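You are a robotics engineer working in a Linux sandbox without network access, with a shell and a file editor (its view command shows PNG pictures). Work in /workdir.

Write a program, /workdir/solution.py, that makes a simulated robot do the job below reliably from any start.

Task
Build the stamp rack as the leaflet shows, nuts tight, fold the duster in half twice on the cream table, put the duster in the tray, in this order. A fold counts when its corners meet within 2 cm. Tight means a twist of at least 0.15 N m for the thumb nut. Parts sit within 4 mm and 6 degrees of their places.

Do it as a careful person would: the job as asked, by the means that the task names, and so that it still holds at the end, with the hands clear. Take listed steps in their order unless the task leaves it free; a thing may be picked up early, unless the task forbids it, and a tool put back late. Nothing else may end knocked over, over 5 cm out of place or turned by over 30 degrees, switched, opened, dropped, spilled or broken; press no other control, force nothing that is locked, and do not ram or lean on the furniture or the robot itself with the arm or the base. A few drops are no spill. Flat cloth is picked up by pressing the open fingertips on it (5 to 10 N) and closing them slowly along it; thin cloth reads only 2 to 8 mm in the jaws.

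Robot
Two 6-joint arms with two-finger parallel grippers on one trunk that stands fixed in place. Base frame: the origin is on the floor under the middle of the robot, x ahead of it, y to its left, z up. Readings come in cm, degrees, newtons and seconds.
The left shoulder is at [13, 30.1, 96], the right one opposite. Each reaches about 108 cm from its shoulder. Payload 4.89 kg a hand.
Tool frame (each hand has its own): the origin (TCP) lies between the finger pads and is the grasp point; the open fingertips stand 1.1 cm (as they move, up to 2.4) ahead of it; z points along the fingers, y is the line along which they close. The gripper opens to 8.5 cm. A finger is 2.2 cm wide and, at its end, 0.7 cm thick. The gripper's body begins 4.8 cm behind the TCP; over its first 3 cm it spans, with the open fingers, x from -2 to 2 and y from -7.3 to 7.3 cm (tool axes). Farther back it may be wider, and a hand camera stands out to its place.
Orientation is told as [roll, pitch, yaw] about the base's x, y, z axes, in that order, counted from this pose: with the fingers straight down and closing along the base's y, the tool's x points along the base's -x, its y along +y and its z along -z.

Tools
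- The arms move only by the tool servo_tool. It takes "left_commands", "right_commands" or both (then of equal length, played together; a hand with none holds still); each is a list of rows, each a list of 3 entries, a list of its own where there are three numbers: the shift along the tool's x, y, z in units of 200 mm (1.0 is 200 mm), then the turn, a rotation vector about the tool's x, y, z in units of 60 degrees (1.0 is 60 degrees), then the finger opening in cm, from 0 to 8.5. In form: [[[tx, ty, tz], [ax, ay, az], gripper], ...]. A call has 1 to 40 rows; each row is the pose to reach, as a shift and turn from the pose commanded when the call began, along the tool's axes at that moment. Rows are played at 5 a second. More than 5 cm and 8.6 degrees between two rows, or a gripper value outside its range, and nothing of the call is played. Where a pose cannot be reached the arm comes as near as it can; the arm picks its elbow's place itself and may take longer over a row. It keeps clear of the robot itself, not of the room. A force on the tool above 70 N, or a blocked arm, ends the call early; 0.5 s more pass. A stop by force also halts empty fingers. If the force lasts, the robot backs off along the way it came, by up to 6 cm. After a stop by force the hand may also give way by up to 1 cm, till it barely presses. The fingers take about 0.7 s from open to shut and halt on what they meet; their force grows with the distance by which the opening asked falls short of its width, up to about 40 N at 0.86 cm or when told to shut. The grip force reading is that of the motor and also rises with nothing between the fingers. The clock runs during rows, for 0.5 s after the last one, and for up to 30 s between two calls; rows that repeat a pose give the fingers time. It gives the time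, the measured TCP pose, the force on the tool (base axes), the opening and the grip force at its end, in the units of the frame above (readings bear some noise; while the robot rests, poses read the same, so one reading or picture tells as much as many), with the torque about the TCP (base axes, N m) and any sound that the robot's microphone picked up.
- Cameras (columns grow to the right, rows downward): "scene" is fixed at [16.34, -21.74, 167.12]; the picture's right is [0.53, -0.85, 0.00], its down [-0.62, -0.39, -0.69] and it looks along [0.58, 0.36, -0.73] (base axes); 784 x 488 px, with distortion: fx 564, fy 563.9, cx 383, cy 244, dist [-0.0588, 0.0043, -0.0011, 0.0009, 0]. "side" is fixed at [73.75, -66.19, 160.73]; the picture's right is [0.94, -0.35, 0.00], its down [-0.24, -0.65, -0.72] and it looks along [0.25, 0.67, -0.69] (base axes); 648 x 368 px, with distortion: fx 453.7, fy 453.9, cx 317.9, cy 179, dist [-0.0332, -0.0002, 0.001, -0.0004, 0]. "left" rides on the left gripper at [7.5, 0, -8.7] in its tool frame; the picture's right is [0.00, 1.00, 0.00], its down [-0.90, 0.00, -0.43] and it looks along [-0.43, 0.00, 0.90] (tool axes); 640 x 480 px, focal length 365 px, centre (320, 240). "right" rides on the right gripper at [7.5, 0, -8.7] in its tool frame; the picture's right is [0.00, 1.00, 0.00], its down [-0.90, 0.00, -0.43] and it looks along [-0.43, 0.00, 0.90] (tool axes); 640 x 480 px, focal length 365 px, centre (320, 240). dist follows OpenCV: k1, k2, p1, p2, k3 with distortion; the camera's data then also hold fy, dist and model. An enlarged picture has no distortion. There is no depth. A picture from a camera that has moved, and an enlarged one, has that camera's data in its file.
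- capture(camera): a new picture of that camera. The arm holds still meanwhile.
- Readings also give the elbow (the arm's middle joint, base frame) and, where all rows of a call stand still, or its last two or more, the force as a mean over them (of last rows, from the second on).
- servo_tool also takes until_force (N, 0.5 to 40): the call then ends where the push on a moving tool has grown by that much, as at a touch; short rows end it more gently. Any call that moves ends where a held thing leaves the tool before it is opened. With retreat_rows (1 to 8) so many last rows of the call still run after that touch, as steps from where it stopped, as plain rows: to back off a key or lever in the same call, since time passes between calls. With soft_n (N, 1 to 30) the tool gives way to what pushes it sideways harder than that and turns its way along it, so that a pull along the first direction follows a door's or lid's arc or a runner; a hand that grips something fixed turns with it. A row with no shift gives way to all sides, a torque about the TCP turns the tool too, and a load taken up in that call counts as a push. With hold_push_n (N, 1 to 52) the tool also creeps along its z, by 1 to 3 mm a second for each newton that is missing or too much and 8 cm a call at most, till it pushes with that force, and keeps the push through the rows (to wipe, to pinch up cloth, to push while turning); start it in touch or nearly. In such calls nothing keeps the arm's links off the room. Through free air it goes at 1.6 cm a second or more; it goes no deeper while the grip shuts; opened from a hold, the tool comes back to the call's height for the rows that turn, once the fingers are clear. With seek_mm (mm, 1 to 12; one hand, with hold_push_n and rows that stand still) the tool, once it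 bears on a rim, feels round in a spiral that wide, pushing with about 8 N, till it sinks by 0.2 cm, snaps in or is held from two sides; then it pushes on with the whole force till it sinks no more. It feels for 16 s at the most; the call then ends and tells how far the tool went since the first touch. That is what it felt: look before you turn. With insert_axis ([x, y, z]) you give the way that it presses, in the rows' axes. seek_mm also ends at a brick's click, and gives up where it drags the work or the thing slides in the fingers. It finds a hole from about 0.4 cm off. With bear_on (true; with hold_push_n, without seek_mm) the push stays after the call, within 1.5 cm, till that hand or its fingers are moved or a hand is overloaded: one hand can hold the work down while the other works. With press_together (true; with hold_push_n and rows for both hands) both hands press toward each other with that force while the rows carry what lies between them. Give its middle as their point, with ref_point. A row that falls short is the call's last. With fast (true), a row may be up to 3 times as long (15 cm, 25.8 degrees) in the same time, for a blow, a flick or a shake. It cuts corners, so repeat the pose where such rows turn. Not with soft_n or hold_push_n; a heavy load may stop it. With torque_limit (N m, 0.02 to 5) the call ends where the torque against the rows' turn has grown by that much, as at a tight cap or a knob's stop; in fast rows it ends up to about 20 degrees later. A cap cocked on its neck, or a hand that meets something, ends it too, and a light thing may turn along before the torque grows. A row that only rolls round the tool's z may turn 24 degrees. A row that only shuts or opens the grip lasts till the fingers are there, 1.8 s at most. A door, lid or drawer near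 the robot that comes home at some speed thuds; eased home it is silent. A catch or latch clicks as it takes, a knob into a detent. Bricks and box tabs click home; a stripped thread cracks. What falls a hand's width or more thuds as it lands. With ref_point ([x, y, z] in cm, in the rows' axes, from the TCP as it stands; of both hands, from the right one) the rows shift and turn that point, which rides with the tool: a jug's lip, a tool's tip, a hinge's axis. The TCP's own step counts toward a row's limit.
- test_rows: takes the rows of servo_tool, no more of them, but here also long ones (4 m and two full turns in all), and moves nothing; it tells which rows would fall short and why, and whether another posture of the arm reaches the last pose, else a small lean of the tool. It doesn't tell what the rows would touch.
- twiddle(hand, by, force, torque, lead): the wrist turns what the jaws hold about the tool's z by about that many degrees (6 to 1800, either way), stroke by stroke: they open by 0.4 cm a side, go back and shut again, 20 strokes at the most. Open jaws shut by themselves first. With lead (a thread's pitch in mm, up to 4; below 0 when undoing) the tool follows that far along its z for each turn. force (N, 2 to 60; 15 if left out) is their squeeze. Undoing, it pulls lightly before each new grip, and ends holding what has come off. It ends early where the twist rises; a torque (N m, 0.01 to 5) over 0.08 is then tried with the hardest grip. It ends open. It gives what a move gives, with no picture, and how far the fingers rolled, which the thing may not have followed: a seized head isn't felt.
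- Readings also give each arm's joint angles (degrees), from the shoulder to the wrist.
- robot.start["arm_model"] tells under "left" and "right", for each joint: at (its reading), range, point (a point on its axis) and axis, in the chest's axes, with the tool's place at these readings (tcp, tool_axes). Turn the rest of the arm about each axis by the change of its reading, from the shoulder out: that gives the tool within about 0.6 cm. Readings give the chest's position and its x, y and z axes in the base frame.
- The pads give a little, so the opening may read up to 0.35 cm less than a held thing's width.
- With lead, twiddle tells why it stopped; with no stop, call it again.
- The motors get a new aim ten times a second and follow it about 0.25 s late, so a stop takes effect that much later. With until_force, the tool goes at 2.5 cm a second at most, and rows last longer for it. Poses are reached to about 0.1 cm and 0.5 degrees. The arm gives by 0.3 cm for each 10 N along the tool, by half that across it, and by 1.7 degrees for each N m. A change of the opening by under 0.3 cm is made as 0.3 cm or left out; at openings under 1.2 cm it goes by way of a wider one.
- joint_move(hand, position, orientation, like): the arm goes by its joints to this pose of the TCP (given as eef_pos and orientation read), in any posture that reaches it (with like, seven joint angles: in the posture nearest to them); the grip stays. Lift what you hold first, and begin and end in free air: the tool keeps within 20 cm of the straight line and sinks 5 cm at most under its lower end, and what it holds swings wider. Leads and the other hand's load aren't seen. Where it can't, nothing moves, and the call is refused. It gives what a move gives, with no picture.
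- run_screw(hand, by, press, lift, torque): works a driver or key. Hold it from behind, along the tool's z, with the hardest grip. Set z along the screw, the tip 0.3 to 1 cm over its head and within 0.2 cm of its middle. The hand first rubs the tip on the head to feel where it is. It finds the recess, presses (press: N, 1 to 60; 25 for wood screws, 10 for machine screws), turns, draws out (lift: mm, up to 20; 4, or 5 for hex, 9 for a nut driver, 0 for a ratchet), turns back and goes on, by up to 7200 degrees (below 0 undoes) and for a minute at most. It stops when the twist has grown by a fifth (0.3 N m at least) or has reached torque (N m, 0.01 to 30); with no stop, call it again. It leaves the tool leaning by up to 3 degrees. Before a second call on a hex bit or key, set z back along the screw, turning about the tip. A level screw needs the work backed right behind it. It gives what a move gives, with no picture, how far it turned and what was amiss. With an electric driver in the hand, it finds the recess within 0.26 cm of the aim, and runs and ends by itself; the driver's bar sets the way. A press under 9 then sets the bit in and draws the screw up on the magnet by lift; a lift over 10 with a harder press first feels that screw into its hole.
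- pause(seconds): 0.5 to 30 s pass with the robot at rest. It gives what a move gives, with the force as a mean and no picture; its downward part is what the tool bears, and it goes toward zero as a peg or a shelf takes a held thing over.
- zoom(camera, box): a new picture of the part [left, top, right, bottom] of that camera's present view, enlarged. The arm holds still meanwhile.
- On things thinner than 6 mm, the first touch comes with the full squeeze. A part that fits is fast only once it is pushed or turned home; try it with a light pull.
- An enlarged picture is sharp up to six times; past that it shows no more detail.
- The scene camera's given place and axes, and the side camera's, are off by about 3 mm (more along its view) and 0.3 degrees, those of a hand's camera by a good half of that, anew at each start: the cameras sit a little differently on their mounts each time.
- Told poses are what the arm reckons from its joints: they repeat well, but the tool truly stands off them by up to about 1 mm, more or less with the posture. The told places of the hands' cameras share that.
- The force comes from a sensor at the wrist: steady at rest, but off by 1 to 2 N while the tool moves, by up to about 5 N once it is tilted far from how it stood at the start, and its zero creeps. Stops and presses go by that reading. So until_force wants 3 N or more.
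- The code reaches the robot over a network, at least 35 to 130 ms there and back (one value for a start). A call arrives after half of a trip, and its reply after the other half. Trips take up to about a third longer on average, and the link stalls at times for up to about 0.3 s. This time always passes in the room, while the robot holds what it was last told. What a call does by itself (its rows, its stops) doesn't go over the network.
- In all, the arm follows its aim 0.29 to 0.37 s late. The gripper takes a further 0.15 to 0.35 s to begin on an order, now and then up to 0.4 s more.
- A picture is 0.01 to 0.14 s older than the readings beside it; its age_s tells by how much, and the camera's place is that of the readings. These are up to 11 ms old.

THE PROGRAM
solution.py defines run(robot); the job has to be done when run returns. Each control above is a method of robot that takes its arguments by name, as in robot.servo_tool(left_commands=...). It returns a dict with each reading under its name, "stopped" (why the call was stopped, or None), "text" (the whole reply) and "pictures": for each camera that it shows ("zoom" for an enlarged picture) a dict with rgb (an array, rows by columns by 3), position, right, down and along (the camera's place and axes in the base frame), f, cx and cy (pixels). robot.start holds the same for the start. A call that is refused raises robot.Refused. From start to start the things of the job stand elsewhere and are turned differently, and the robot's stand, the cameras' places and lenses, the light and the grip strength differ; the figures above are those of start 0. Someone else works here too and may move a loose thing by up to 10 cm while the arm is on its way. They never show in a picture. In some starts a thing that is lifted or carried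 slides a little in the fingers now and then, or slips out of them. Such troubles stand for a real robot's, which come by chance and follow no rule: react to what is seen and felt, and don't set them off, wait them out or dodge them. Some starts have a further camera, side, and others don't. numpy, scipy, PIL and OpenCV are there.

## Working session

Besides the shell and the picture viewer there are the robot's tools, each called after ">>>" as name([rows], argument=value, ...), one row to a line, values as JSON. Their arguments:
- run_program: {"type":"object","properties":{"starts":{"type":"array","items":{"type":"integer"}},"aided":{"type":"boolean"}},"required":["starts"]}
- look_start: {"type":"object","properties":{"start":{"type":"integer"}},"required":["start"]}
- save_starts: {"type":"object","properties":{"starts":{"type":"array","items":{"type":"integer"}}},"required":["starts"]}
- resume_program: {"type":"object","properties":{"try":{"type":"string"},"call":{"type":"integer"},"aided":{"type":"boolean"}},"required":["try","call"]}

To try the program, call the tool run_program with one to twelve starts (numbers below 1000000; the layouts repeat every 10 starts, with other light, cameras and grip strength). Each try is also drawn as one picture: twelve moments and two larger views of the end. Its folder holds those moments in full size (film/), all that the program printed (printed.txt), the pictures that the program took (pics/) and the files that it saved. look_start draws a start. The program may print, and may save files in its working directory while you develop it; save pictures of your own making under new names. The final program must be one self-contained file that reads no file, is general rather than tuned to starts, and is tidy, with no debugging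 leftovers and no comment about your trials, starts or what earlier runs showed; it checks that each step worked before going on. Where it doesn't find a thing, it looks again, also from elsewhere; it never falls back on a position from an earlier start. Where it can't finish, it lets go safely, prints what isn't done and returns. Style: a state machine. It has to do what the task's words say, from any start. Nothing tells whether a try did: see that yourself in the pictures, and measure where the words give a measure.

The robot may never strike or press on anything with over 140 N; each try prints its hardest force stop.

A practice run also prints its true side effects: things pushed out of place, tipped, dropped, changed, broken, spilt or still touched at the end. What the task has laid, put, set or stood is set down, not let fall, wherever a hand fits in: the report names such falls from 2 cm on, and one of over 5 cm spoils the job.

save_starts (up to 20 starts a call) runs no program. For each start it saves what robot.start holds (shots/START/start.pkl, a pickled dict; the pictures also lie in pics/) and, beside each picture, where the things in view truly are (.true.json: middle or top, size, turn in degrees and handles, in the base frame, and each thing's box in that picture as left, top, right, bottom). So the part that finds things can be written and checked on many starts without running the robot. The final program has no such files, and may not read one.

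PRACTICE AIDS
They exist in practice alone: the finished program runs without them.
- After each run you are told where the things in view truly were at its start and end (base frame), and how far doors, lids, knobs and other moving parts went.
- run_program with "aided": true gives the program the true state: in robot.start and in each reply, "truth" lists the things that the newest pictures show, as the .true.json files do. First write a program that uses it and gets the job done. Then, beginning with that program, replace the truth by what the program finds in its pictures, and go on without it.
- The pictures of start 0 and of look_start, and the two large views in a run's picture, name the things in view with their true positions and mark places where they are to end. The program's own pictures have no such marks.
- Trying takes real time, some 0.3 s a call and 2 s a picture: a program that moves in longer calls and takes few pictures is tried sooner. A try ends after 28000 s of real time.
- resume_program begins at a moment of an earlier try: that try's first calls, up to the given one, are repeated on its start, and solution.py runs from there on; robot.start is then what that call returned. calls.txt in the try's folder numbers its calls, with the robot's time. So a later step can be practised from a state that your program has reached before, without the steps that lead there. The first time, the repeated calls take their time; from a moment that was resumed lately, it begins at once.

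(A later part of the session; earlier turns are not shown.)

```bash
cd /workdir; grep -v -E "seen |== " runs/040_start123/log.txt | awk -F'[][ ]' '$2>=75' | cut -c1-175 | head -70; cat src/60_handling.py
```

```text
[76 114s] confirm post 0.70/99 [ 0.18 -0.03  0.  ]
[76 114s] #13 hover post [86.19 40.88 80.  ] err [-0.31 -0.12  0.  ] tilt 0/0 yaw 0.8
[79 120s] grip post 1.58 [-0.05  0.04  0.01] [-0.1  1.2  0.9]
[80 120s] hold post 0.45/49 [-0.04 -0.14 -0.  ]
[80 120s] #14 taken post [86.25 40.78 80.  ] err [-0.25 -0.12  0.  ] tilt 0/0 yaw -0.1
[83 123s] watch post 0.74/64 [ 0.03 -0.    0.04] [-0.    0.38 -0.  ]
[83 123s] #15 held post [93.42 30.88 85.7 ] err [-0.28 -0.02 -0.  ] tilt 0/1 yaw 0.5
[84 123s] sight base 0.66/18 [-0.51 -0.07  0.  ]
[84 123s] #16 sight base [93.39 39.66 75.1 ] err [-0.31 -0.04  0.  ] tilt 0/0 yaw -0.1
[89 133s] corner post rim -0.21 h 1.48 [ 0.  -0.3  1. ] 0.22
[96 146s] corner post rim -0.22 h -0.02 [0.4 0.8 1.8] 0.30
[101 152s] #17 fitted post [92.7  30.67 80.2 ] err [-0.3  -0.03 -0.  ] tilt 0/0 yaw 0.9
[101 152s] take post yaw 0 slant 0 w 1.6 op 3.8 cost 2 [93.87 48.44 74.6 ]
[103 156s] confirm post 0.69/100 [ 0.25 -0.01  0.  ]
[103 156s] #18 hover post [86.23 58.83 80.  ] err [-0.27 -0.07  0.  ] tilt 0/0 yaw 0.0
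[106 162s] grip post 1.58 [ 0.04 -0.03 -0.16] [0.  0.7 1.1]
[107 162s] hold post 0.58/49 [-0.17 -0.17  0.  ]
[107 162s] #19 taken post [86.4  58.62 80.  ] err [-0.1  -0.18  0.  ] tilt 0/0 yaw 0.2
[110 166s] watch post 0.76/63 [-0.11 -0.   -0.06] [ 0.   -0.92  0.  ]
[110 166s] #20 held post [93.82 48.47 85.89] err [-0.08 -0.13 -0.01] tilt 0/0 yaw 0.0
[111 166s] sight base 0.70/19 [-0.15 -0.18  0.  ]
[111 166s] #21 sight base [93.24 39.48 75.1 ] err [-0.36 -0.02  0.  ] tilt 0/0 yaw 0.9
[115 176s] corner post rim -0.16 h 0.02 [ 0.4 -0.1  1.6] 0.32
[120 182s] #22 fitted post [93.56 48.42 80.2 ] err [-0.14 -0.08 -0.  ] tilt 0/0 yaw -0.1
[120 182s] take bar yaw 90 slant 0 w 4.0 op 6.2 cost 6 [93.24 39.48 84.4 ]
[122 188s] confirm bar 0.32/113 [ 0.31 -0.13  0.  ]
[122 188s] #23 gone bar [72.03 49.8  76.9 ] err [-0.47 -0.1  -0.  ] tilt 0/0 yaw -0.1
[122 188s] >> assemble: the bar is no longer where it was
[131 199s] #24 survey board:[79.  49.9 75.3]/0 bar:[87.  50.1 75.8]/7 red stamp:[85.1 49.8 78.5]/0 blue stamp:[75.4 35.6 76.9]/0 green stamp:[85.1 54.3 78.5]/0 knob:[94.2 63.4
[135 205s] #25 review board:[79.  49.9 75.3]/0 bar:[87.  50.1 75.8]/7 red stamp:[85.1 49.8 78.5]/0 blue stamp:[75.4 35.6 76.9]/0 green stamp:[85.1 54.3 78.5]/0 knob:[94.2 63.4
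[139 209s] #26 inspect bar [86.79 48.15 75.9 ] err [14.29 -1.75 -1.  ] tilt 0/0 yaw -0.1
[139 209s] >> assemble: the hand cannot get at the bar
[148 222s] #27 survey board:[79.  49.9 75.3]/0 bar:[72.  49.8 76.9]/0 red stamp:[85.1 49.8 78.5]/0 blue stamp:[75.4 35.6 76.9]/0 green stamp:[85.1 54.3 78.5]/0 knob:[94.2 63.4
[152 228s] #28 review board:[79.  49.9 75.3]/0 bar:[72.  49.8 76.9]/0 red stamp:[85.1 49.8 78.5]/0 blue stamp:[75.4 35.6 76.9]/0 green stamp:[85.1 54.3 78.5]/0 knob:[94.2 63.4
[152 228s] take bar yaw 90 slant 0 w 4.0 op 6.2 cost 6 [92.96 39.56 84.4 ]
[154 232s] confirm bar 0.30/113 [-0.21 -0.14  0.  ]
[154 232s] #29 gone bar [72.02 49.84 76.9 ] err [-0.48 -0.06 -0.  ] tilt 0/0 yaw -0.0
[154 232s] >> assemble: the bar is no longer where it was
[163 243s] #30 survey board:[79.  49.9 75.3]/0 bar:[86.8 50.4 76.1]/5 red stamp:[85.1 49.8 78.5]/0 blue stamp:[75.4 35.6 76.9]/0 green stamp:[85.1 54.4 78.5]/0 knob:[94.2 63.4
[167 250s] #31 review board:[79.  49.9 75.3]/0 bar:[86.8 50.4 76.1]/5 red stamp:[85.1 49.8 78.5]/0 blue stamp:[75.4 35.6 76.9]/0 green stamp:[85.1 54.4 78.5]/0 knob:[94.2 63.4
[171 254s] #32 inspect bar [86.8  48.16 75.9 ] err [14.3  -1.74 -1.  ] tilt 0/0 yaw -0.2
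[171 254s] >> assemble: the hand cannot get at the bar
[180 266s] #33 survey board:[79.  49.9 75.3]/0 bar:[72.  49.9 76.9]/0 red stamp:[85.1 49.8 78.5]/0 blue stamp:[75.4 35.6 76.9]/0 green stamp:[85.  54.4 78.5]/0 knob:[94.2 63.4
[184 270s] #34 review board:[79.  49.9 75.3]/0 bar:[72.  49.9 76.9]/0 red stamp:[85.1 49.8 78.5]/0 blue stamp:[75.4 35.6 76.9]/0 green stamp:[85.  54.4 78.5]/0 knob:[94.2 63.4
[184 270s] take bar yaw 90 slant 0 w 4.0 op 6.2 cost 6 [92.97 39.58 84.4 ]
[186 275s] confirm bar 0.29/113 [-0.23 -0.13  0.  ]
[186 275s] #35 gone bar [72.04 49.86 76.9 ] err [-0.46 -0.04 -0.  ] tilt 0/0 yaw -0.2
[186 275s] >> assemble: the bar is no longer where it was
[195 286s] #36 survey board:[79.  49.9 75.3]/0 bar:[72.  49.9 76.9]/0 red stamp:[85.1 49.8 78.5]/0 blue stamp:[75.4 35.6 76.9]/0 green stamp:[85.  54.4 78.5]/0 knob:[94.2 63.4
[199 292s] #37 review board:[79.  49.9 75.3]/0 bar:[72.  49.9 76.9]/0 red stamp:[85.1 49.8 78.5]/0 blue stamp:[75.4 35.6 76.9]/0 green stamp:[85.  54.4 78.5]/0 knob:[94.2 63.4
[199 292s] take bar yaw 90 slant 0 w 4.0 op 6.2 cost 6 [92.93 39.6  84.4 ]
[201 297s] confirm bar 0.28/113 [-0.19 -0.04  0.  ]
[201 297s] #38 gone bar [71.99 49.86 76.9 ] err [-0.51 -0.04 -0.  ] tilt 0/0 yaw -0.3
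[201 297s] >> assemble: the bar is no longer where it was
[210 307s] #39 survey board:[79.  49.9 75.3]/0 bar:[72.1 49.7 76.9]/0 red stamp:[85.1 49.8 78.5]/0 blue stamp:[75.4 35.6 76.9]/0 green stamp:[85.  54.4 78.5]/0 knob:[94.2 63.4
[214 312s] #40 review board:[79.  49.9 75.3]/0 bar:[72.1 49.7 76.9]/0 red stamp:[85.1 49.8 78.5]/0 blue stamp:[75.4 35.6 76.9]/0 green stamp:[85.  54.4 78.5]/0 knob:[94.2 63.4
[214 312s] take bar yaw 90 slant 0 w 4.0 op 6.2 cost 6 [92.92 39.58 84.4 ]
[216 316s] confirm bar 0.59/113 [ 0.57 -0.02  0.  ]
[216 316s] #41 hover bar [72.63 49.72 76.9 ] err [ 0.13 -0.18 -0.  ] tilt 0/0 yaw -0.1
[219 320s] grip bar 4.00 [ 0.05 -0.03  0.01] [ 0.5 -0.3  1.2]
[220 320s] hold bar 0.50/74 [ 0.   -0.15 -0.  ]
[220 320s] #42 taken bar [72.84 49.71 76.91] err [ 0.14 -0.19  0.01] tilt 0/0 yaw 0.9
[223 324s] watch bar 0.73/71 [-0.02 -0.02  0.03] [-0.   -0.12 -0.  ]
[223 324s] #43 held bar [92.59 39.47 90.06] err [ 0.09 -0.13 -0.04] tilt 0/0 yaw 0.8
[225 326s] sight post 0.42/84 [ 0.26 -0.3   0.  ]
[225 326s] #44 sight post [92.8  30.45 80.2 ] err [-0.2  -0.45 -0.  ] tilt 0/0 yaw -0.6
[227 328s] sight post 0.18/78 [-0.03  0.06  0.  ]
[227 328s] #45 lost post [92.95 48.48 80.2 ] err [-0.75 -0.02 -0.  ] tilt 0/0 yaw 1.5
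[227 328s] >> assemble: the post is not where it should be
[240 347s] #46 survey board:[79.  49.9 75.3]/0 bar:[83.9 69.7 74.3]/0 red stamp:[85.1 49.8 78.5]/0 blue stamp:[75.4 35.6 76.9]/0 green stamp:[85.  54.3 78.5]/0 knob:[94.2 63.4
# ---------------------------------------------------------------- taking and carrying

# Where the hand goes to look over the table, from above the middle of the board.
NEAR_LOOKOUTS = ((-9, 11, 0), (6, 11, 0), (6, -13, 0), (-9, -13, 0))
FAR_LOOKOUTS = ((-6, -32, 0), (16, -32, 0), (22, -12, -2), (20, 10, -2))


class Handler:
    """Finds, takes, carries and puts down the kit's parts with one hand."""

    def __init__(self, rig, arm):
        self.rig, self.arm = rig, arm
        self.bench = Bench()
        self.planner = Planner(self.bench, arm)
        self.load = self.grasp = self.hold = self.hold_bias = self.taken_from = None

    @property
    def load_pose(self):
        return self.arm.pose @ self.hold

    @property
    def slipping(self):
        """How the load may slide in the fingers: shifts along the tool's axes and turns about them."""
        return (0.2, 0.1, 1.0), (0, 10 if self.load.shape.radius > 2.5 else 1, 0)

    def travel(self, goal, opening=None):
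        """Go to a pose over whatever is in the way."""
        arm, goal = self.arm, self.arm.drawn_in(goal)
        opening = arm.grip if opening is None else opening
        poses, start = [], arm.aim
        for corner in self.planner.route(goal, max(opening, arm.opening), self.load, self.hold):
            if not np.allclose(corner, start, atol=0.02):
                poses += arm.line([corner], 3.0 if self.load else 4.5, start) + [corner]
                start = corner
        track = [(arm.drawn_in(frame), opening if k else arm.grip) for k, frame in enumerate(poses)]
        try:
            self.rig.follow({arm: track or [(goal, opening)]})
        finally:
            self.check_hold()
        if not self.load and abs(arm.opening - opening) > 0.35:
            self.rig.set_grip(arm, opening)

    def check_hold(self):
        if self.load and self.arm.opening < self.grasp.width - 0.45:
            part, self.load = self.load, None
            part.pose = None
            raise Slipped(f"the {part.name} slipped out of the fingers")

    def rise(self, by):
        self.rig.move(self.arm, [self.arm.drawn_in(shifted(self.arm.aim, Z * by))], step=1.5)

    def survey(self, attempt=0):
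        """Look over the work area, from other places at each attempt, and find the loose parts."""
        bench, views = self.bench, []
        if bench.board.pose is None:
            self.travel(hand_pose((68, self.arm.shoulder[1] + (14, 0, 28)[attempt % 3], TABLE + 30)), WIDE)
            views.append(self.rig.look(self.arm))
            if not bench.search(bench.board, views):
                raise Setback("the kit's board is not in sight")
        middle = at_height(bench.board.middle, TABLE + 25) + (5 * heading(130 * attempt) if attempt else 0)
        bench.thorough = attempt > 1
        for lookouts in (NEAR_LOOKOUTS, FAR_LOOKOUTS):
            for offset in lookouts:
                self.travel(hand_pose(middle + offset), WIDE)
                views.append(self.rig.look(self.arm))
            bench.update(views)
            if len(bench.known()) == len(bench.parts):
                break
        self.show("survey", views)  #DEV

    def inspect(self, part, afresh=False):
        """Find how exactly a part lies, from two near viewpoints."""
        middle, views = part.middle, []
        axis = part.pose[:3, 2]
        across = unit(at_height(axis, 0)) if part.kind == "nut" and abs(axis[2]) < 0.5 else Y
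        for side in (1, -1):
            eye = at_height(middle, TABLE + 20) + 8 * side * across
            eye[0] = min(eye[0], middle[0] + 6) - 0.5 * part.shape.radius
            self.travel(hand_pose(eye), WIDE)
            views.append(self.rig.look_at(self.arm, [middle], part.shape.radius + 2.5))
        if afresh:
            part.pose = None
        if not self.bench.search(part, views, middle):
            part.pose = None
            raise Setback(f"the {part.name} is no longer where it was")
        if part.round and abs(part.pose[2, 2]) < 0.99:
            across = unit(cross(Z, part.pose[:3, 2]))
            part.pose[:3, :2] = np.c_[cross(across, part.pose[:3, 2]), across]
        self.show("inspect", views, part)  #DEV

    def find_label(self, part):
        """Turn an upright stamp's frame so that its lettering faces the frame's front."""
        angles = np.arange(360)
        outward = np.array([heading(angle) for angle in angles])
        ink, best = np.zeros(len(angles)), np.zeros(len(angles))
        for yaw in (0, 115, -115):
            self.travel(hand_pose(at_height(part.middle, TABLE + 17) - 6 * heading(yaw), yaw), WIDE)
            view = self.rig.look_at(self.arm, part.cloud)
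            self.confirm(part, view)
            band = part.pose[:3, 3] + 1.62 * outward[:, None] + np.arange(0.35, 1.6, 0.028)[:, None] * Z
            facing = (unit(view.eye - band[:, 20]) * outward).sum(1) * view.shows(band[:, 20])
            facing[hidden_by(self.bench.known(part), band[:, 20], view.eye)] = 0
            better = facing > np.maximum(best, 0.17)
            ink[better], best[better] = lettering(view, band)[better], facing[better]
            lettered = ink > 0.12
            if lettered.sum() > 20:
                mean = bearing(outward[lettered].sum(0))
                spread = wrap(angles[lettered] - mean)
                spread = spread[np.abs(spread) < 55]
                middle = mean + (spread.min(initial=0) + spread.max(initial=0)) / 2
                part.pose = level(part.pose[:3, 3], middle + 180)
                if (best[np.abs(wrap(angles - middle)) < 50] > 0).all():
                    break
        self.show("label", [view], part, "".join("#" if i > 0.12 else "." if b else " " for i, b in zip(ink[::4], best[::4])))  #DEV

    def confirm(self, part, view):
        """Refine a part's pose from one view; it is a setback if the part is not there."""
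        fit = self.bench.refine(part, part.pose, [view], (0.7,) + FINE)
        self.note("confirm", part, f"{fit.score:.2f}/{fit.seen}", fit.pose[:3, 3] - part.pose[:3, 3])  #DEV
        if fit.score < 0.33 or norm(apply(fit.pose, part.shape.middle) - part.middle) > 0.9:
            self.show("gone", [view], part)  #DEV
            part.pose = None
            raise Setback(f"the {part.name} is no longer where it was")
        part.pose = fit.pose

    def seize(self, plan):
        """Look at a part once more from close by, and grip it."""
        arm, part, grasp = self.arm, plan.part, plan.grasp
        self.note("take", part, f"yaw {grasp.yaw} slant {grasp.slant} w {grasp.width} op {plan.opening:.1f} cost {plan.cost:.0f}", plan.target[:3, 3])  #DEV
        self.travel(part.pose @ grasp.frame @ pose(-Z * (7.5 if part.kind == "post" else 5.0)), plan.opening)
        view = self.rig.look_at(arm, part.cloud)
        self.confirm(part, view)
        self.show("hover", [view], part)  #DEV
        goal = part.pose @ grasp.frame
        near = arm.drawn_in(goal @ pose(-Z * (5.8 if part.kind == "post" else 2.5)))
        self.rig.move(arm, [near], step=1.5, rest=1)
        self.rig.settle(arm, near, tolerance=0.08, tries=2)
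        self.rig.glide(arm, [shifted(arm.aim, goal[:3, 3] - near[:3, 3])], step=0.5, until_force=7)
        if norm(arm.position - goal[:3, 3]) > 0.3:
            raise Setback(f"the fingers met something on their way to the {part.name}")
        self.rig.set_grip(arm, 0)
        self.note("grip", part, arm.opening, arm.position - goal[:3, 3], arm.force)  #DEV
        if abs(arm.opening - grasp.width) > 0.35:
            self.rig.set_grip(arm, plan.opening)
            raise Setback(f"the fingers did not get the {part.name} squarely")
        error = apply(inverse(arm.pose), goal[:3, 3]) * (1, 0, 1)
        self.load, self.grasp, self.hold = part, grasp, shifted(inverse(grasp.held), error)
        self.taken_from = part.pose
        self.learn_hold()

    def take(self, plan):
        self.seize(plan)
        self.rise(3.0)
        self.check_hold()

    def fit_hold(self, view, shifts, turns, spans=(0.8,) + FINE, swung=0.0):
        """The load's pose in the tool frame, fitted to a view with shifts and turns along the tool's axes."""
        axes, pads = view.tool[:3, :3].T, Z * (fingertip(self.grasp.width) - 0.7)
        ways = freedom(axes * np.array(shifts)[:, None], axes * np.array(turns)[:, None])
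        guess = view.tool @ pose(pads, turn(Y * swung)) @ pose(-pads) @ self.hold
        fit = fit_shape(self.load.shape, guess, [view], ways, spans, self.bench.known(self.load),
                        apply(inverse(self.hold), pads))
        return fit._replace(pose=inverse(view.tool) @ fit.pose)

    def look_at_load(self):
        return self.rig.look_at(self.arm, apply(self.load_pose, self.load.shape.hull))

    def learn_hold(self):
        """Measure how the load sits in the fingers while it still rests where it was."""
        view, canted = self.look_at_load(), self.grasp.cant != 0
        fit = self.fit_hold(view, (0.3, 0.3, 0.5 * canted), (0, 3 * canted, 0), FINE[2 * self.load.round:])
        self.note("hold", self.load, f"{fit.score:.2f}/{fit.seen}", fit.pose[:3, 3] - self.hold[:3, 3])  #DEV
        if fit.score > 0.3:
            self.hold = fit.pose
        self.load.pose = self.load_pose; self.show("taken", [view], self.load)  #DEV
        fit = self.fit_hold(view, *self.slipping, FINE)
        self.hold_bias = inverse(fit.pose) @ self.hold if self.moved_in_hand(fit.pose) < 0.5 else np.eye(4)

    def moved_in_hand(self, hold):
        hull = self.load.shape.hull
        return norm(apply(hold, hull) - apply(self.hold, hull)).max()

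    def watch_hold(self):
        """Measure whether the load has slid in the fingers; it is a setback if it has swung far."""
        view = self.look_at_load()
        fit = self.fit_hold(view, *self.slipping)
        if fit.score < 0.45 or self.moved_in_hand(fit.pose) > 0.6:
            view = self.rig.look_at(self.arm, [self.arm.position], 2 * self.load.shape.radius)
            angles = np.arange(-6, 7) * self.slipping[1][1]
            fit = max((self.fit_hold(view, *self.slipping, COARSE, angle) for angle in angles),
                      key=lambda fit: fit.score - 0.01 * self.moved_in_hand(fit.pose))
        hold = fit.pose @ self.hold_bias
        self.note("watch", self.load, f"{fit.score:.2f}/{fit.seen}", hold[:3, 3] - self.hold[:3, 3], turn_vector(hold[:3, :3] @ self.hold[:3, :3].T))  #DEV
        if fit.score > 0.25 and self.moved_in_hand(hold) > (0.35 if self.load.kind == "post" else 0.15):
            self.hold = hold
        self.load.pose = self.load_pose; self.show("held", [view], self.load)  #DEV
        swung = norm(turn_vector((self.grasp.held @ self.hold)[:3, :3]))
        if fit.score <= 0.25 or swung > (4 if self.load.kind == "nut" else 10):
            raise Setback(f"the {self.load.name} has swung in the fingers")

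    def hand_for(self, frame):
        """The tool pose that brings the load to a pose."""
        return frame @ inverse(self.hold)

    def lower(self, by, force, step=0.15):
        """Go straight down until something pushes back. Returns whether it did."""
        stopped = self.rig.glide(self.arm, [shifted(self.arm.aim, -Z * by)], step=step, until_force=force)
        self.check_hold()
        return bool(stopped)

    def release(self, gap=0.7, back=4.5):
        """Let go of the load and draw the hand back from it."""
        arm, part = self.arm, self.load
        part.pose, self.load = self.load_pose, None
        self.rig.set_grip(arm, min(self.grasp.width + 2 * gap, WIDE))
        away = unit(Z - arm.aim[:3, 2]) * back
        self.rig.move(arm, [arm.drawn_in(shifted(arm.aim, share * away)) for share in (0.4, 1)], step=1.5)

    def put_down(self, target):
        """Carry the load to a pose on the table and set it down there."""
        self.travel(shifted(self.hand_for(target), 2.5 * Z))
        self.lower(3.2, 4, step=0.25)
        self.release(back=7.0 if self.load.kind == "post" else 4.5)

    def put_aside(self):
        """Set the load down at some free place, as nearly the way up that it was found as the hand allows."""
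        part = self.load
        part.pose = self.load_pose
        righting = swing(part.pose[:3, :3] @ self.taken_from[2, :3], Z)
        rotations = [turn(righting * share) @ part.pose[:3, :3] for share in (1, 0.75, 0.5, 0)]
        target = self.planner.setting_aside(part, self.hold, self.grasp.width, rotations)
        self.put_down(self.taken_from if target is None else target)
        part.pose = None

    def restage(self, plan):
        """Move a part into the open, standing it up on the way."""
        self.take(plan)
        self.put_down(plan.target)
        self.inspect(plan.part, afresh=True)

    def fetch(self, parts, target):
        """Take one of the parts with a grip that can bring it to the target pose."""
        parts = [part for part in parts if part.pose is not None]
        if not parts:
            raise Setback("the next part is not in sight")
        plans = [(self.planner.mounting(part, target), part) for part in parts]
        part = min(plans, key=lambda entry: entry[0].cost if entry[0] else 999 + entry[1].tilt)[1]
        if part.round or part.tilt > 2:
            self.inspect(part)
        for _ in range(5):
            if part.kind == "stamp" and part.tilt < 3:
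                self.find_label(part)
            plan, direct = self.planner.next_move(part, target)
            if plan and plan.part is not part:
                self.inspect(plan.part)
                plan, direct = self.planner.next_move(part, target)
            if plan is None:
                break
            if direct:
                self.take(plan)
                return plan
            self.restage(plan)
        raise Setback(f"the hand cannot get at the {part.name}")

    def note(self, *a): pass  #DEV
    def show(self, *a): pass  #DEV
```

```bash
cd /workdir; export PYTHONPATH=$PYTHONPATH:/workdir; cat dev.py; cat v.sh; cat src/30_vision.py; grep -v -E "seen |== " runs/040_start123/log.txt | awk -F'[][ ]' '$2>=241' | cut -c1-135 | head -40
```

```text
import sys;sys.path.insert(0,'/workdir')
from core import *
import pickle,time,glob
from vis import hs,vs
np.set_printoptions(suppress=True,precision=2,linewidth=170)
def draw(view,items,others=(),sc=1,crop=None,flip=True,gain=1):
    im=np.clip(view.rgb[...,::-1]*float(gain),0,255).astype(np.uint8);x0=y0=0
    if crop is not None:
        P,size,out=crop;c=view.project(P);h=size*view.scale(np.array(P))/2;sc=out/(2*h);x0,y0=c-h
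    else: out=None
    M=np.array([[sc,0,-x0*sc],[0,sc,-y0*sc]],float);im=cv2.warpAffine(im,M,(out,out) if out else (int(640*sc),int(480*sc)),flags=cv2.INTER_CUBIC)
    for shape,fr in items:
        e=visible_edges(shape,fr,view,[o for o in others if o.pose is not fr],True)
        for p,o in zip(e.pixels,e.outline): cv2.circle(im,tuple(((p-(x0,y0))*sc).round().astype(int).tolist()),0 if sc<=1 else 1,(0,255,0) if o else(0,255,255),-1)
    return np.ascontiguousarray(im[::-1,::-1]) if flip else im
CAMAX=np.array([[0,1,0],[-0.903,0,-0.43],[-0.43,0,0.903]]);CAMAX=unit(CAMAX)
def tool_of(c):
    R=np.array([c['right'],c['down'],c['along']]).T@CAMAX;u,_,vt=np.linalg.svd(R);R=u@vt
    return pose(c['position']-R@CAMERA,R)
def W(c,sh=np.zeros(3),op=8.53,white=None): return View(c,tool_of(c),op,sh,white)
def unpack(d):
    v=View.__new__(View);v.__dict__.update({k:x for k,x in d.items() if k!='jpg'});v.rgb=cv2.imdecode(np.frombuffer(d['jpg'],np.uint8),1);v.maps={};return v
def load(run):
    return pickle.load(open(glob.glob(f'/workdir/runs/{run}/log.pkl')[0],'rb'))
def bench_at(e):
    b=Bench();b.heaps=e['heaps']
    for p,f,k in zip(b.parts,e['poses'],e['fitted']): p.pose=None if f is None else f.copy();p.fitted=k
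    return b,[unpack(v) for v in e['views']],(None if e['part'] is None else b.parts[e['part']])
ST0=pickle.load(open('/workdir/shots/0/start.pkl','rb'));LEFT=Arm('left',ST0);RIGHT=Arm('right',ST0)
def sheet(items,cols=4,sc=.6,out='/workdir/tmp/a.png'):
    ims=[]
    for run,ns in items:
        L=load(run)
        for n in ns:
            b,views,part=bench_at(L[n])
            for v in views:
                im=draw(v,[(p.shape,p.pose) for p in ([part] if part else b.known())],b.known(),sc=1.01)
                im=cv2.resize(im,None,fx=sc,fy=sc,interpolation=cv2.INTER_AREA);cv2.putText(im,f"{run[-3:]} #{n} {L[n]['label']}",(2,12),0,.45,(0,0,255));ims.append(im)
    cv2.imwrite(out,vs([hs(ims[i:i+cols]) for i in range(0,len(ims),cols)]))
cd /workdir; echo "V=dict($2)" > tmp/v.py; python3 build.py dev_log.py dev_c.py $1 tmp/v.py
# ---------------------------------------------------------------- pictures

# Hue, saturation and brightness relative to the table's white, each as
# (zero below, full from, full to, zero above).
ANY = (-999, -998, 998, 999)
COLOURS = {
    "table": (ANY, (-2, -1, 0.10, 0.16), (0.55, 0.68, 8, 9)),
    "walnut": ((-28, -10, 24, 30), (0.06, 0.12, 0.62, 0.8), (0.04, 0.1, 0.7, 0.85)),
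    "oak": ((19, 24, 35, 39), (0.17, 0.25, 0.6, 0.72), (0.18, 0.3, 0.95, 1.15)),
    "beech": ((19, 24, 36, 40), (0.15, 0.23, 0.58, 0.7), (0.25, 0.42, 8, 9)),
    "brass": ((34, 39, 60, 68), (0.3, 0.48, 8, 9), (0.12, 0.22, 8, 9)),
    "bronze": ((14, 22, 60, 68), (0.68, 0.8, 8, 9), (0.04, 0.08, 8, 9)),
    "sheen": ((38, 44, 75, 95), (0.06, 0.12, 8, 9), (1.08, 1.2, 8, 9)),
    "glare": (ANY, ANY, (1.25, 1.35, 8, 9)),
    "black": (ANY, (-2, -1, 0.26, 0.42), (-2, -1, 0.36, 0.52)),
    "purple": ((244, 254, 280, 295), (0.1, 0.25, 8, 9), (0.15, 0.3, 8, 9)),
    "blue": ((205, 215, 238, 248), (0.28, 0.42, 8, 9), (0.15, 0.26, 8, 9)),
    "green": ((120, 135, 165, 180), (0.25, 0.38, 8, 9), (0.1, 0.18, 8, 9)),
    "red": ((-25, -14, 7, 12), (0.3, 0.42, 8, 9), (0.18, 0.3, 8, 9)),
}
SHINY = ("brass", "purple")


def table_white(rgb, guess=None):
    """The table's colour in a picture; the guess where too little of it shows."""
    pixels = rgb[::4, ::4].reshape(-1, 3).astype(float) + 1
    relative = pixels if guess is None else pixels / guess
    plain = 1 - relative.min(1) / relative.max(1) < (0.3 if guess is None else 0.09)
    pixels = pixels[plain & (pixels.mean(1) > 105) & (pixels.min(1) < 250)]
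    if len(pixels) < 1500:
        return np.full(3, 180.0) if guess is None else guess
    return np.median(pixels[pixels.sum(1) >= np.percentile(pixels.sum(1), 60)], axis=0)


def pick_pixels(image, pixels):
    """The image's values at sub-pixel places of any array shape; zero outside."""
    flat = np.clip(pixels, -9, 9999).astype(np.float32).reshape(-1, 2)
    padded = np.pad(flat, ((0, -len(flat) % 512 + 512), (0, 0))).reshape(-1, 512, 2)
    values = cv2.remap(image, padded, None, cv2.INTER_LINEAR).reshape(-1, *image.shape[2:])
    return values[:len(flat)].reshape(pixels.shape[:-1] + image.shape[2:])


class View:
    """A picture of a hand's camera, with the geometry to measure in it."""

    def __init__(self, picture, tool, opening, camera_shift, white):
        self.rgb = np.ascontiguousarray(picture["rgb"])
        self.tool, self.opening = tool, opening
        self.eye = apply(tool, CAMERA + camera_shift)
        self.axes = np.array([picture["right"], picture["down"], picture["along"]], float)
        self.focal = float(picture["f"])
        self.centre = np.array([picture["cx"], picture["cy"]]) - 0.5
        self.white = table_white(self.rgb, white)
        self.maps = {}

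    @cached_property
    def image(self):
        return cv2.GaussianBlur((self.rgb / self.white).astype(np.float32), (0, 0), 0.8)

    @cached_property
    def clear(self):
        """One where the picture shows the room, zero where the hand is in the way."""
        mask = np.ones(self.rgb.shape[:2], np.uint8)
        for k, (low, high) in enumerate(hand_boxes(round(self.opening, 2))[:11]):
            margin = 0.06 if k < 4 else 0.1
            corners = self.project(apply(self.tool, box_corners(low - margin, high + margin)))
            cv2.fillConvexPoly(mask, cv2.convexHull(corners.round().astype(np.int32)), 0)
        return cv2.erode(mask, np.ones((5, 5), np.uint8), borderValue=0)

    def project(self, points):
        local = (np.asarray(points, float) - self.eye) @ self.axes.T
        return local[..., :2] * self.focal / np.maximum(local[..., 2:], 0.5) + self.centre

    def scale(self, points):
        """Pixels to the cm at the points."""
        return self.focal / np.maximum((points - self.eye) @ self.axes[2], 0.5)

    def rays(self, pixels):
        return (np.asarray(pixels, float) - self.centre) / self.focal @ self.axes[:2] + self.axes[2]

    def onto(self, pixels, z):
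        """Where the rays through the pixels meet a level plane."""
        rays = self.rays(pixels)
        return self.eye + rays * (z - self.eye[2]) / np.minimum(rays[..., 2:], -0.02)

    def shows(self, points):
        return pick_pixels(self.clear, self.project(points)) > 0

    def likeness(self, colour):
        """For each pixel, from 0 to 1, how well it has the named colour."""
        if colour not in self.maps:
            hsv = cv2.cvtColor(self.image, cv2.COLOR_RGB2HSV)
            hsv[..., 0] = (hsv[..., 0] + 50) % 360 - 50
            result = np.ones(hsv.shape[:2], np.float32)
            for channel, (a, b, c, d) in zip(cv2.split(hsv), COLOURS[colour]):
                result *= np.clip(np.minimum((channel - a) / (b - a), (d - channel) / (d - c)), 0, 1)
            if colour == "brass":
                result = np.maximum.reduce([result, *map(self.likeness, ("bronze", "sheen", "glare"))])
            if colour in SHINY:
                result = np.maximum(result, binary_fill_holes(result > 0.4))
            self.maps[colour] = result
        return self.maps[colour]

    def colour_at(self, colour, points):
        return pick_pixels(self.likeness(colour), self.project(points))


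def lettering(view, band):
    """For each upright line of points round a coloured body, the share of it that thin pale strokes cover."""
    pale = pick_pixels(view.image, view.project(band)).min(-1)
    ground = grey_opening(pale, size=(11, 11), mode=("wrap", "nearest"))
    return (pale > 1.5 * ground + 0.03)[:, 10:-10].mean(1)


def hidden_by(parts, points, eye, grow=-0.12):
    """Which points are behind any of the parts, seen from the eye."""
    hidden = np.zeros(len(points), bool)
    if len(points):
        middle = points.mean(0)
        spread = norm(points - middle).max()
        for part in parts:
            if segment_distance(part.middle, middle, eye) < part.shape.radius + spread + max(grow, 0):
                back = inverse(part.pose)
                hidden |= part.shape.hides(apply(back, points), apply(back, eye), grow)
    return hidden


Edges = namedtuple("Edges", "points pixels normals outline colours")
Fit = namedtuple("Fit", "pose score seen")


def visible_edges(shape, frame, view, others, creases):
    """The edge samples of a shape that the view should show, with their outward picture normals."""
    eye = apply(inverse(frame), view.eye)
    sight = eye - shape.points
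    first, second = (shape.first * sight).sum(1) > 0, (shape.second * sight).sum(1) > 0
    outline = first != second
    index = np.flatnonzero(outline | (first & second & shape.sharp & creases))
    index = index[view.shows(apply(frame, shape.points[index]))]
    outward = unit(shape.first + shape.second)
    index = index[~shape.hides(shape.points[index] + 0.02 * outward[index], eye, -0.02)]
    index = index[~hidden_by(others, apply(frame, shape.points[index]), view.eye)]
    points = apply(frame, shape.points[index])
    pixels = view.project(points)
    along = unit(view.project(points + 0.01 * shape.tangents[index] @ frame[:3, :3].T) - pixels)
    normals = along[:, ::-1] * (1, -1)
    away = view.project(points + 0.01 * outward[index] @ frame[:3, :3].T) - pixels
    normals *= np.where((normals * away).sum(1) < 0, -1, 1)[:, None]
    return Edges(points, pixels, normals, outline[index], shape.colours[index])


def match_edges(view, edges, span):
    """Search across each expected edge for the real one: its offset in pixels and its quality."""
    reach = np.maximum(span * view.scale(edges.points), 2.5)
    steps = np.linspace(-1, 1, 21)
    width = np.maximum(reach / 8, 1.0)[:, None, None]
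    normals = edges.normals[:, None]
    line = edges.pixels[:, None] + normals * (reach[:, None] * steps)[..., None]
    sideways = normals[..., ::-1] * (1, -1) * width
    inner, outer = (np.sqrt(0.02 + sum(pick_pixels(view.image, line + side * width * normals + k * sideways)
                                       for k in (-1, 0, 1)) / 3) for side in (-1, 1))
    change = outer - inner
    contrast = norm(change + 1.5 * (change - change.mean(-1, keepdims=True)))
    contrast *= pick_pixels(view.clear, line) > 0
    fitting, likely = np.full(contrast.shape, 0.7), np.tile(np.exp(-1.2 * steps ** 2), (len(reach), 1))
    for colour in set(edges.colours[edges.outline]):
        rows = edges.outline & (edges.colours == colour)
        inside, outside = (pick_pixels(view.likeness(colour), (line + side * width * normals)[rows])
                           for side in (-2, 2))
        fitting[rows] = 0.15 + inside * (0.85 - 0.3 * outside)
        likely[rows] *= 1 - 0.45 * outside * (colour in SHINY)
    peak = np.zeros(contrast.shape, bool)
    peak[:, 1:-1] = (contrast[:, 1:-1] >= contrast[:, :-2]) & (contrast[:, 1:-1] >= contrast[:, 2:])
    quality = peak * fitting * np.tanh(np.maximum(contrast - 0.025, 0) / 0.08)
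    rows = np.arange(len(reach))
    best = np.clip((quality * likely).argmax(1), 1, len(steps) - 2)
    before, at, after = (contrast[rows, best + k] for k in (-1, 0, 1))
    fraction = np.clip(0.5 * (after - before) / np.maximum(2 * at - before - after, 1e-6), -0.5, 0.5)
    return (steps[best] + 0.1 * fraction) * reach, quality[rows, best], reach


def freedom(shifts=(), turns=()):
    """The ways a fit may move a body: vectors as long as the move that is to be expected."""
    return np.array([[*v, 0, 0, 0] for v in shifts] + [[0, 0, 0, *np.radians(v)] for v in turns]).T


SLIDING = freedom([X, Y], [10 * Z])
UPRIGHT = freedom([X, Y, 0.5 * Z], [10 * Z])
FREE = freedom([X, Y, 0.5 * Z], [10 * X, 10 * Y, 10 * Z])
COARSE = (1.2, 0.8, 0.5, 0.3, 0.15)
FINE = (0.4, 0.25, 0.15, 0.08)


def fit_shape(shape, frame, views, ways, spans, others=(), pivot=None):
    """Move a shape, in the given ways, until its edges lie on those in the views."""
    moved = np.zeros(ways.shape[1])
    for span in spans:
        centre = apply(frame, shape.middle if pivot is None else pivot)
        gathered = []
        for view in views:
            edges = visible_edges(shape, frame, view, others, span < 0.35)
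            if len(edges.points) > 3:
                offset, quality, reach = match_edges(view, edges, span)
                scale = view.scale(edges.points)
                slant = ((edges.pixels - view.centre) * edges.normals).sum(1) / view.focal
                push = np.c_[edges.normals, -slant] @ view.axes
                rates = np.c_[push, np.cross(edges.points - centre, push)] @ ways
                gathered.append((rates, offset / scale, quality, reach / scale))
        if not gathered:
            break
        rates, offset, quality, reach = (np.concatenate(column) for column in zip(*gathered))
        step = np.zeros_like(moved)
        for softness in (1.0, 0.5, 0.3, 0.25):
            weight = quality / (1 + ((offset - rates @ step) / (softness * reach)) ** 2) ** 2 / reach ** 2
            step = np.linalg.solve((rates.T * weight) @ rates + np.eye(len(moved)),
                                   (rates.T * weight) @ offset - moved)
        moved += step
        twist = ways @ step
        rotation = turn(np.degrees(twist[3:]))
        frame = pose(centre + twist[:3] - rotation @ centre, rotation) @ frame
    return Fit(frame, *agreement(shape, frame, views, others))


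def agreement(shape, frame, views, others=()):
    """How well, from 0 to 1, the views show the shape's outline at this pose, and at how many samples."""
    marks = []
    for view in views:
        edges = visible_edges(shape, frame, view, others, False)
        if len(edges.points) > 3:
            offset, quality, reach = match_edges(view, edges, 0.2)
            marks.append(quality * np.exp(-2 * (offset / reach) ** 2))
    marks = np.concatenate(marks) if marks else np.zeros(0)
    return marks.sum() / (len(marks) + 4), len(marks)


def finger_shape(opening):
    """The two finger pads, in axes that are the tool's z, x and y."""
    tip, corner = fingertip(opening), 0.4
    arc = circle(corner, count=24)
    outline = np.r_[[(tip - 3.4, -1.1)], arc[[*range(18, 24), 0]] + (tip - corner, corner - 1.1),
                    arc[:7] + (tip - corner, 1.1 - corner), [(tip - 3.4, 1.1)]]
    shape, gap = Shape(), opening / 2 + 0.03
    for low in (gap, -gap - 0.66):
        shape.block(outline, low, low + 0.66).walls(outline, low, low + 0.66, "black", 0.06)
    shape.samples = [s for s in shape.samples
                     if s[0][0] > tip - (2.6 if s[0][1] < 0 else 0.9)]
    return shape.finish()


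def camera_offset(views):
    """How far the camera sits from its told place (tool axes), from views of the open fingers."""
    tool = views[0].tool
    for view in views:
        view.clear = np.ones(view.rgb.shape[:2], np.uint8)
    frame = tool @ pose((0, 0, 0), np.c_[Z, X, Y])
    fit = fit_shape(finger_shape(views[0].opening), frame, views, freedom([X, Y, Z]),
                    (0.6, 0.4, 0.25, 0.15, 0.08, 0.04))
    return tool[:3, :3].T @ (frame[:3, 3] - fit.pose[:3, 3]), fit.score
[244 354s] #47 review board:[79.  49.9 75.3]/0 bar:[83.9 69.7 74.3]/0 red stamp:[85.1 49.8 78.5]/0 blue stamp:[75.4 35.6 76.9]/0 green 
[244 354s] take bar yaw 90 slant 0 w 4.0 op 6.2 cost 17 [92.92 39.57 84.4 ]
[246 358s] confirm bar 0.72/133 [ 0.18 -0.06  0.  ]
[246 358s] #48 hover bar [84.09 69.64 74.3 ] err [-0.31 -0.16  0.  ] tilt 0/0 yaw 0.6
[249 363s] grip bar 4.00 [ 0.01 -0.06  0.01] [0.4 0.  0.9]
[250 363s] hold bar 0.50/71 [ 0.02 -0.18 -0.  ]
[250 363s] #49 taken bar [84.06 69.43 74.29] err [-0.34 -0.17 -0.01] tilt 0/0 yaw -0.2
[253 368s] watch bar 0.78/66 [ 0.01  0.   -0.01] [-0.    0.14 -0.  ]
[253 368s] #50 held bar [92.59 39.6  90.2 ] err [ 0.09 -0.2   0.  ] tilt 0/0 yaw -0.4
[255 370s] sight post 0.71/91 [0.4  0.16 0.  ]
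[255 370s] #51 sight post [93.18 30.61 80.2 ] err [ 0.18 -0.29 -0.  ] tilt 0/0 yaw -0.7
[257 372s] sight post 0.18/78 [-0.04  0.07  0.  ]
[257 372s] #52 lost post [92.97 48.48 80.2 ] err [-0.73 -0.02 -0.  ] tilt 0/0 yaw 1.4
[257 372s] >> assemble: the post is not where it should be
[270 392s] #53 survey board:[79.  49.9 75.3]/0 bar:[83.9 69.7 74.3]/0 red stamp:[85.1 49.8 78.5]/0 blue stamp:[75.4 35.6 76.9]/0 green 
[274 398s] #54 review board:[79.  49.9 75.3]/0 bar:[83.9 69.7 74.3]/0 red stamp:[85.1 49.8 78.5]/0 blue stamp:[75.4 35.6 76.9]/0 green 
[274 398s] take bar yaw 90 slant 0 w 4.0 op 6.2 cost 17 [92.91 39.58 84.4 ]
[276 402s] confirm bar 0.71/133 [ 0.2  -0.13  0.  ]
[276 402s] #55 hover bar [84.11 69.61 74.3 ] err [-0.29 -0.19  0.  ] tilt 0/0 yaw 0.3
[279 407s] grip bar 0.00 [0.09 0.07 0.41] [ 0.3 -0.7  9.1]
[280 409s] >> assemble: the fingers did not get the bar squarely
[281 411s] >> Not done: build the stamp rack, fold the duster twice, put the duster in the tray.
[281 411s] >> END real 366 pics 103
```

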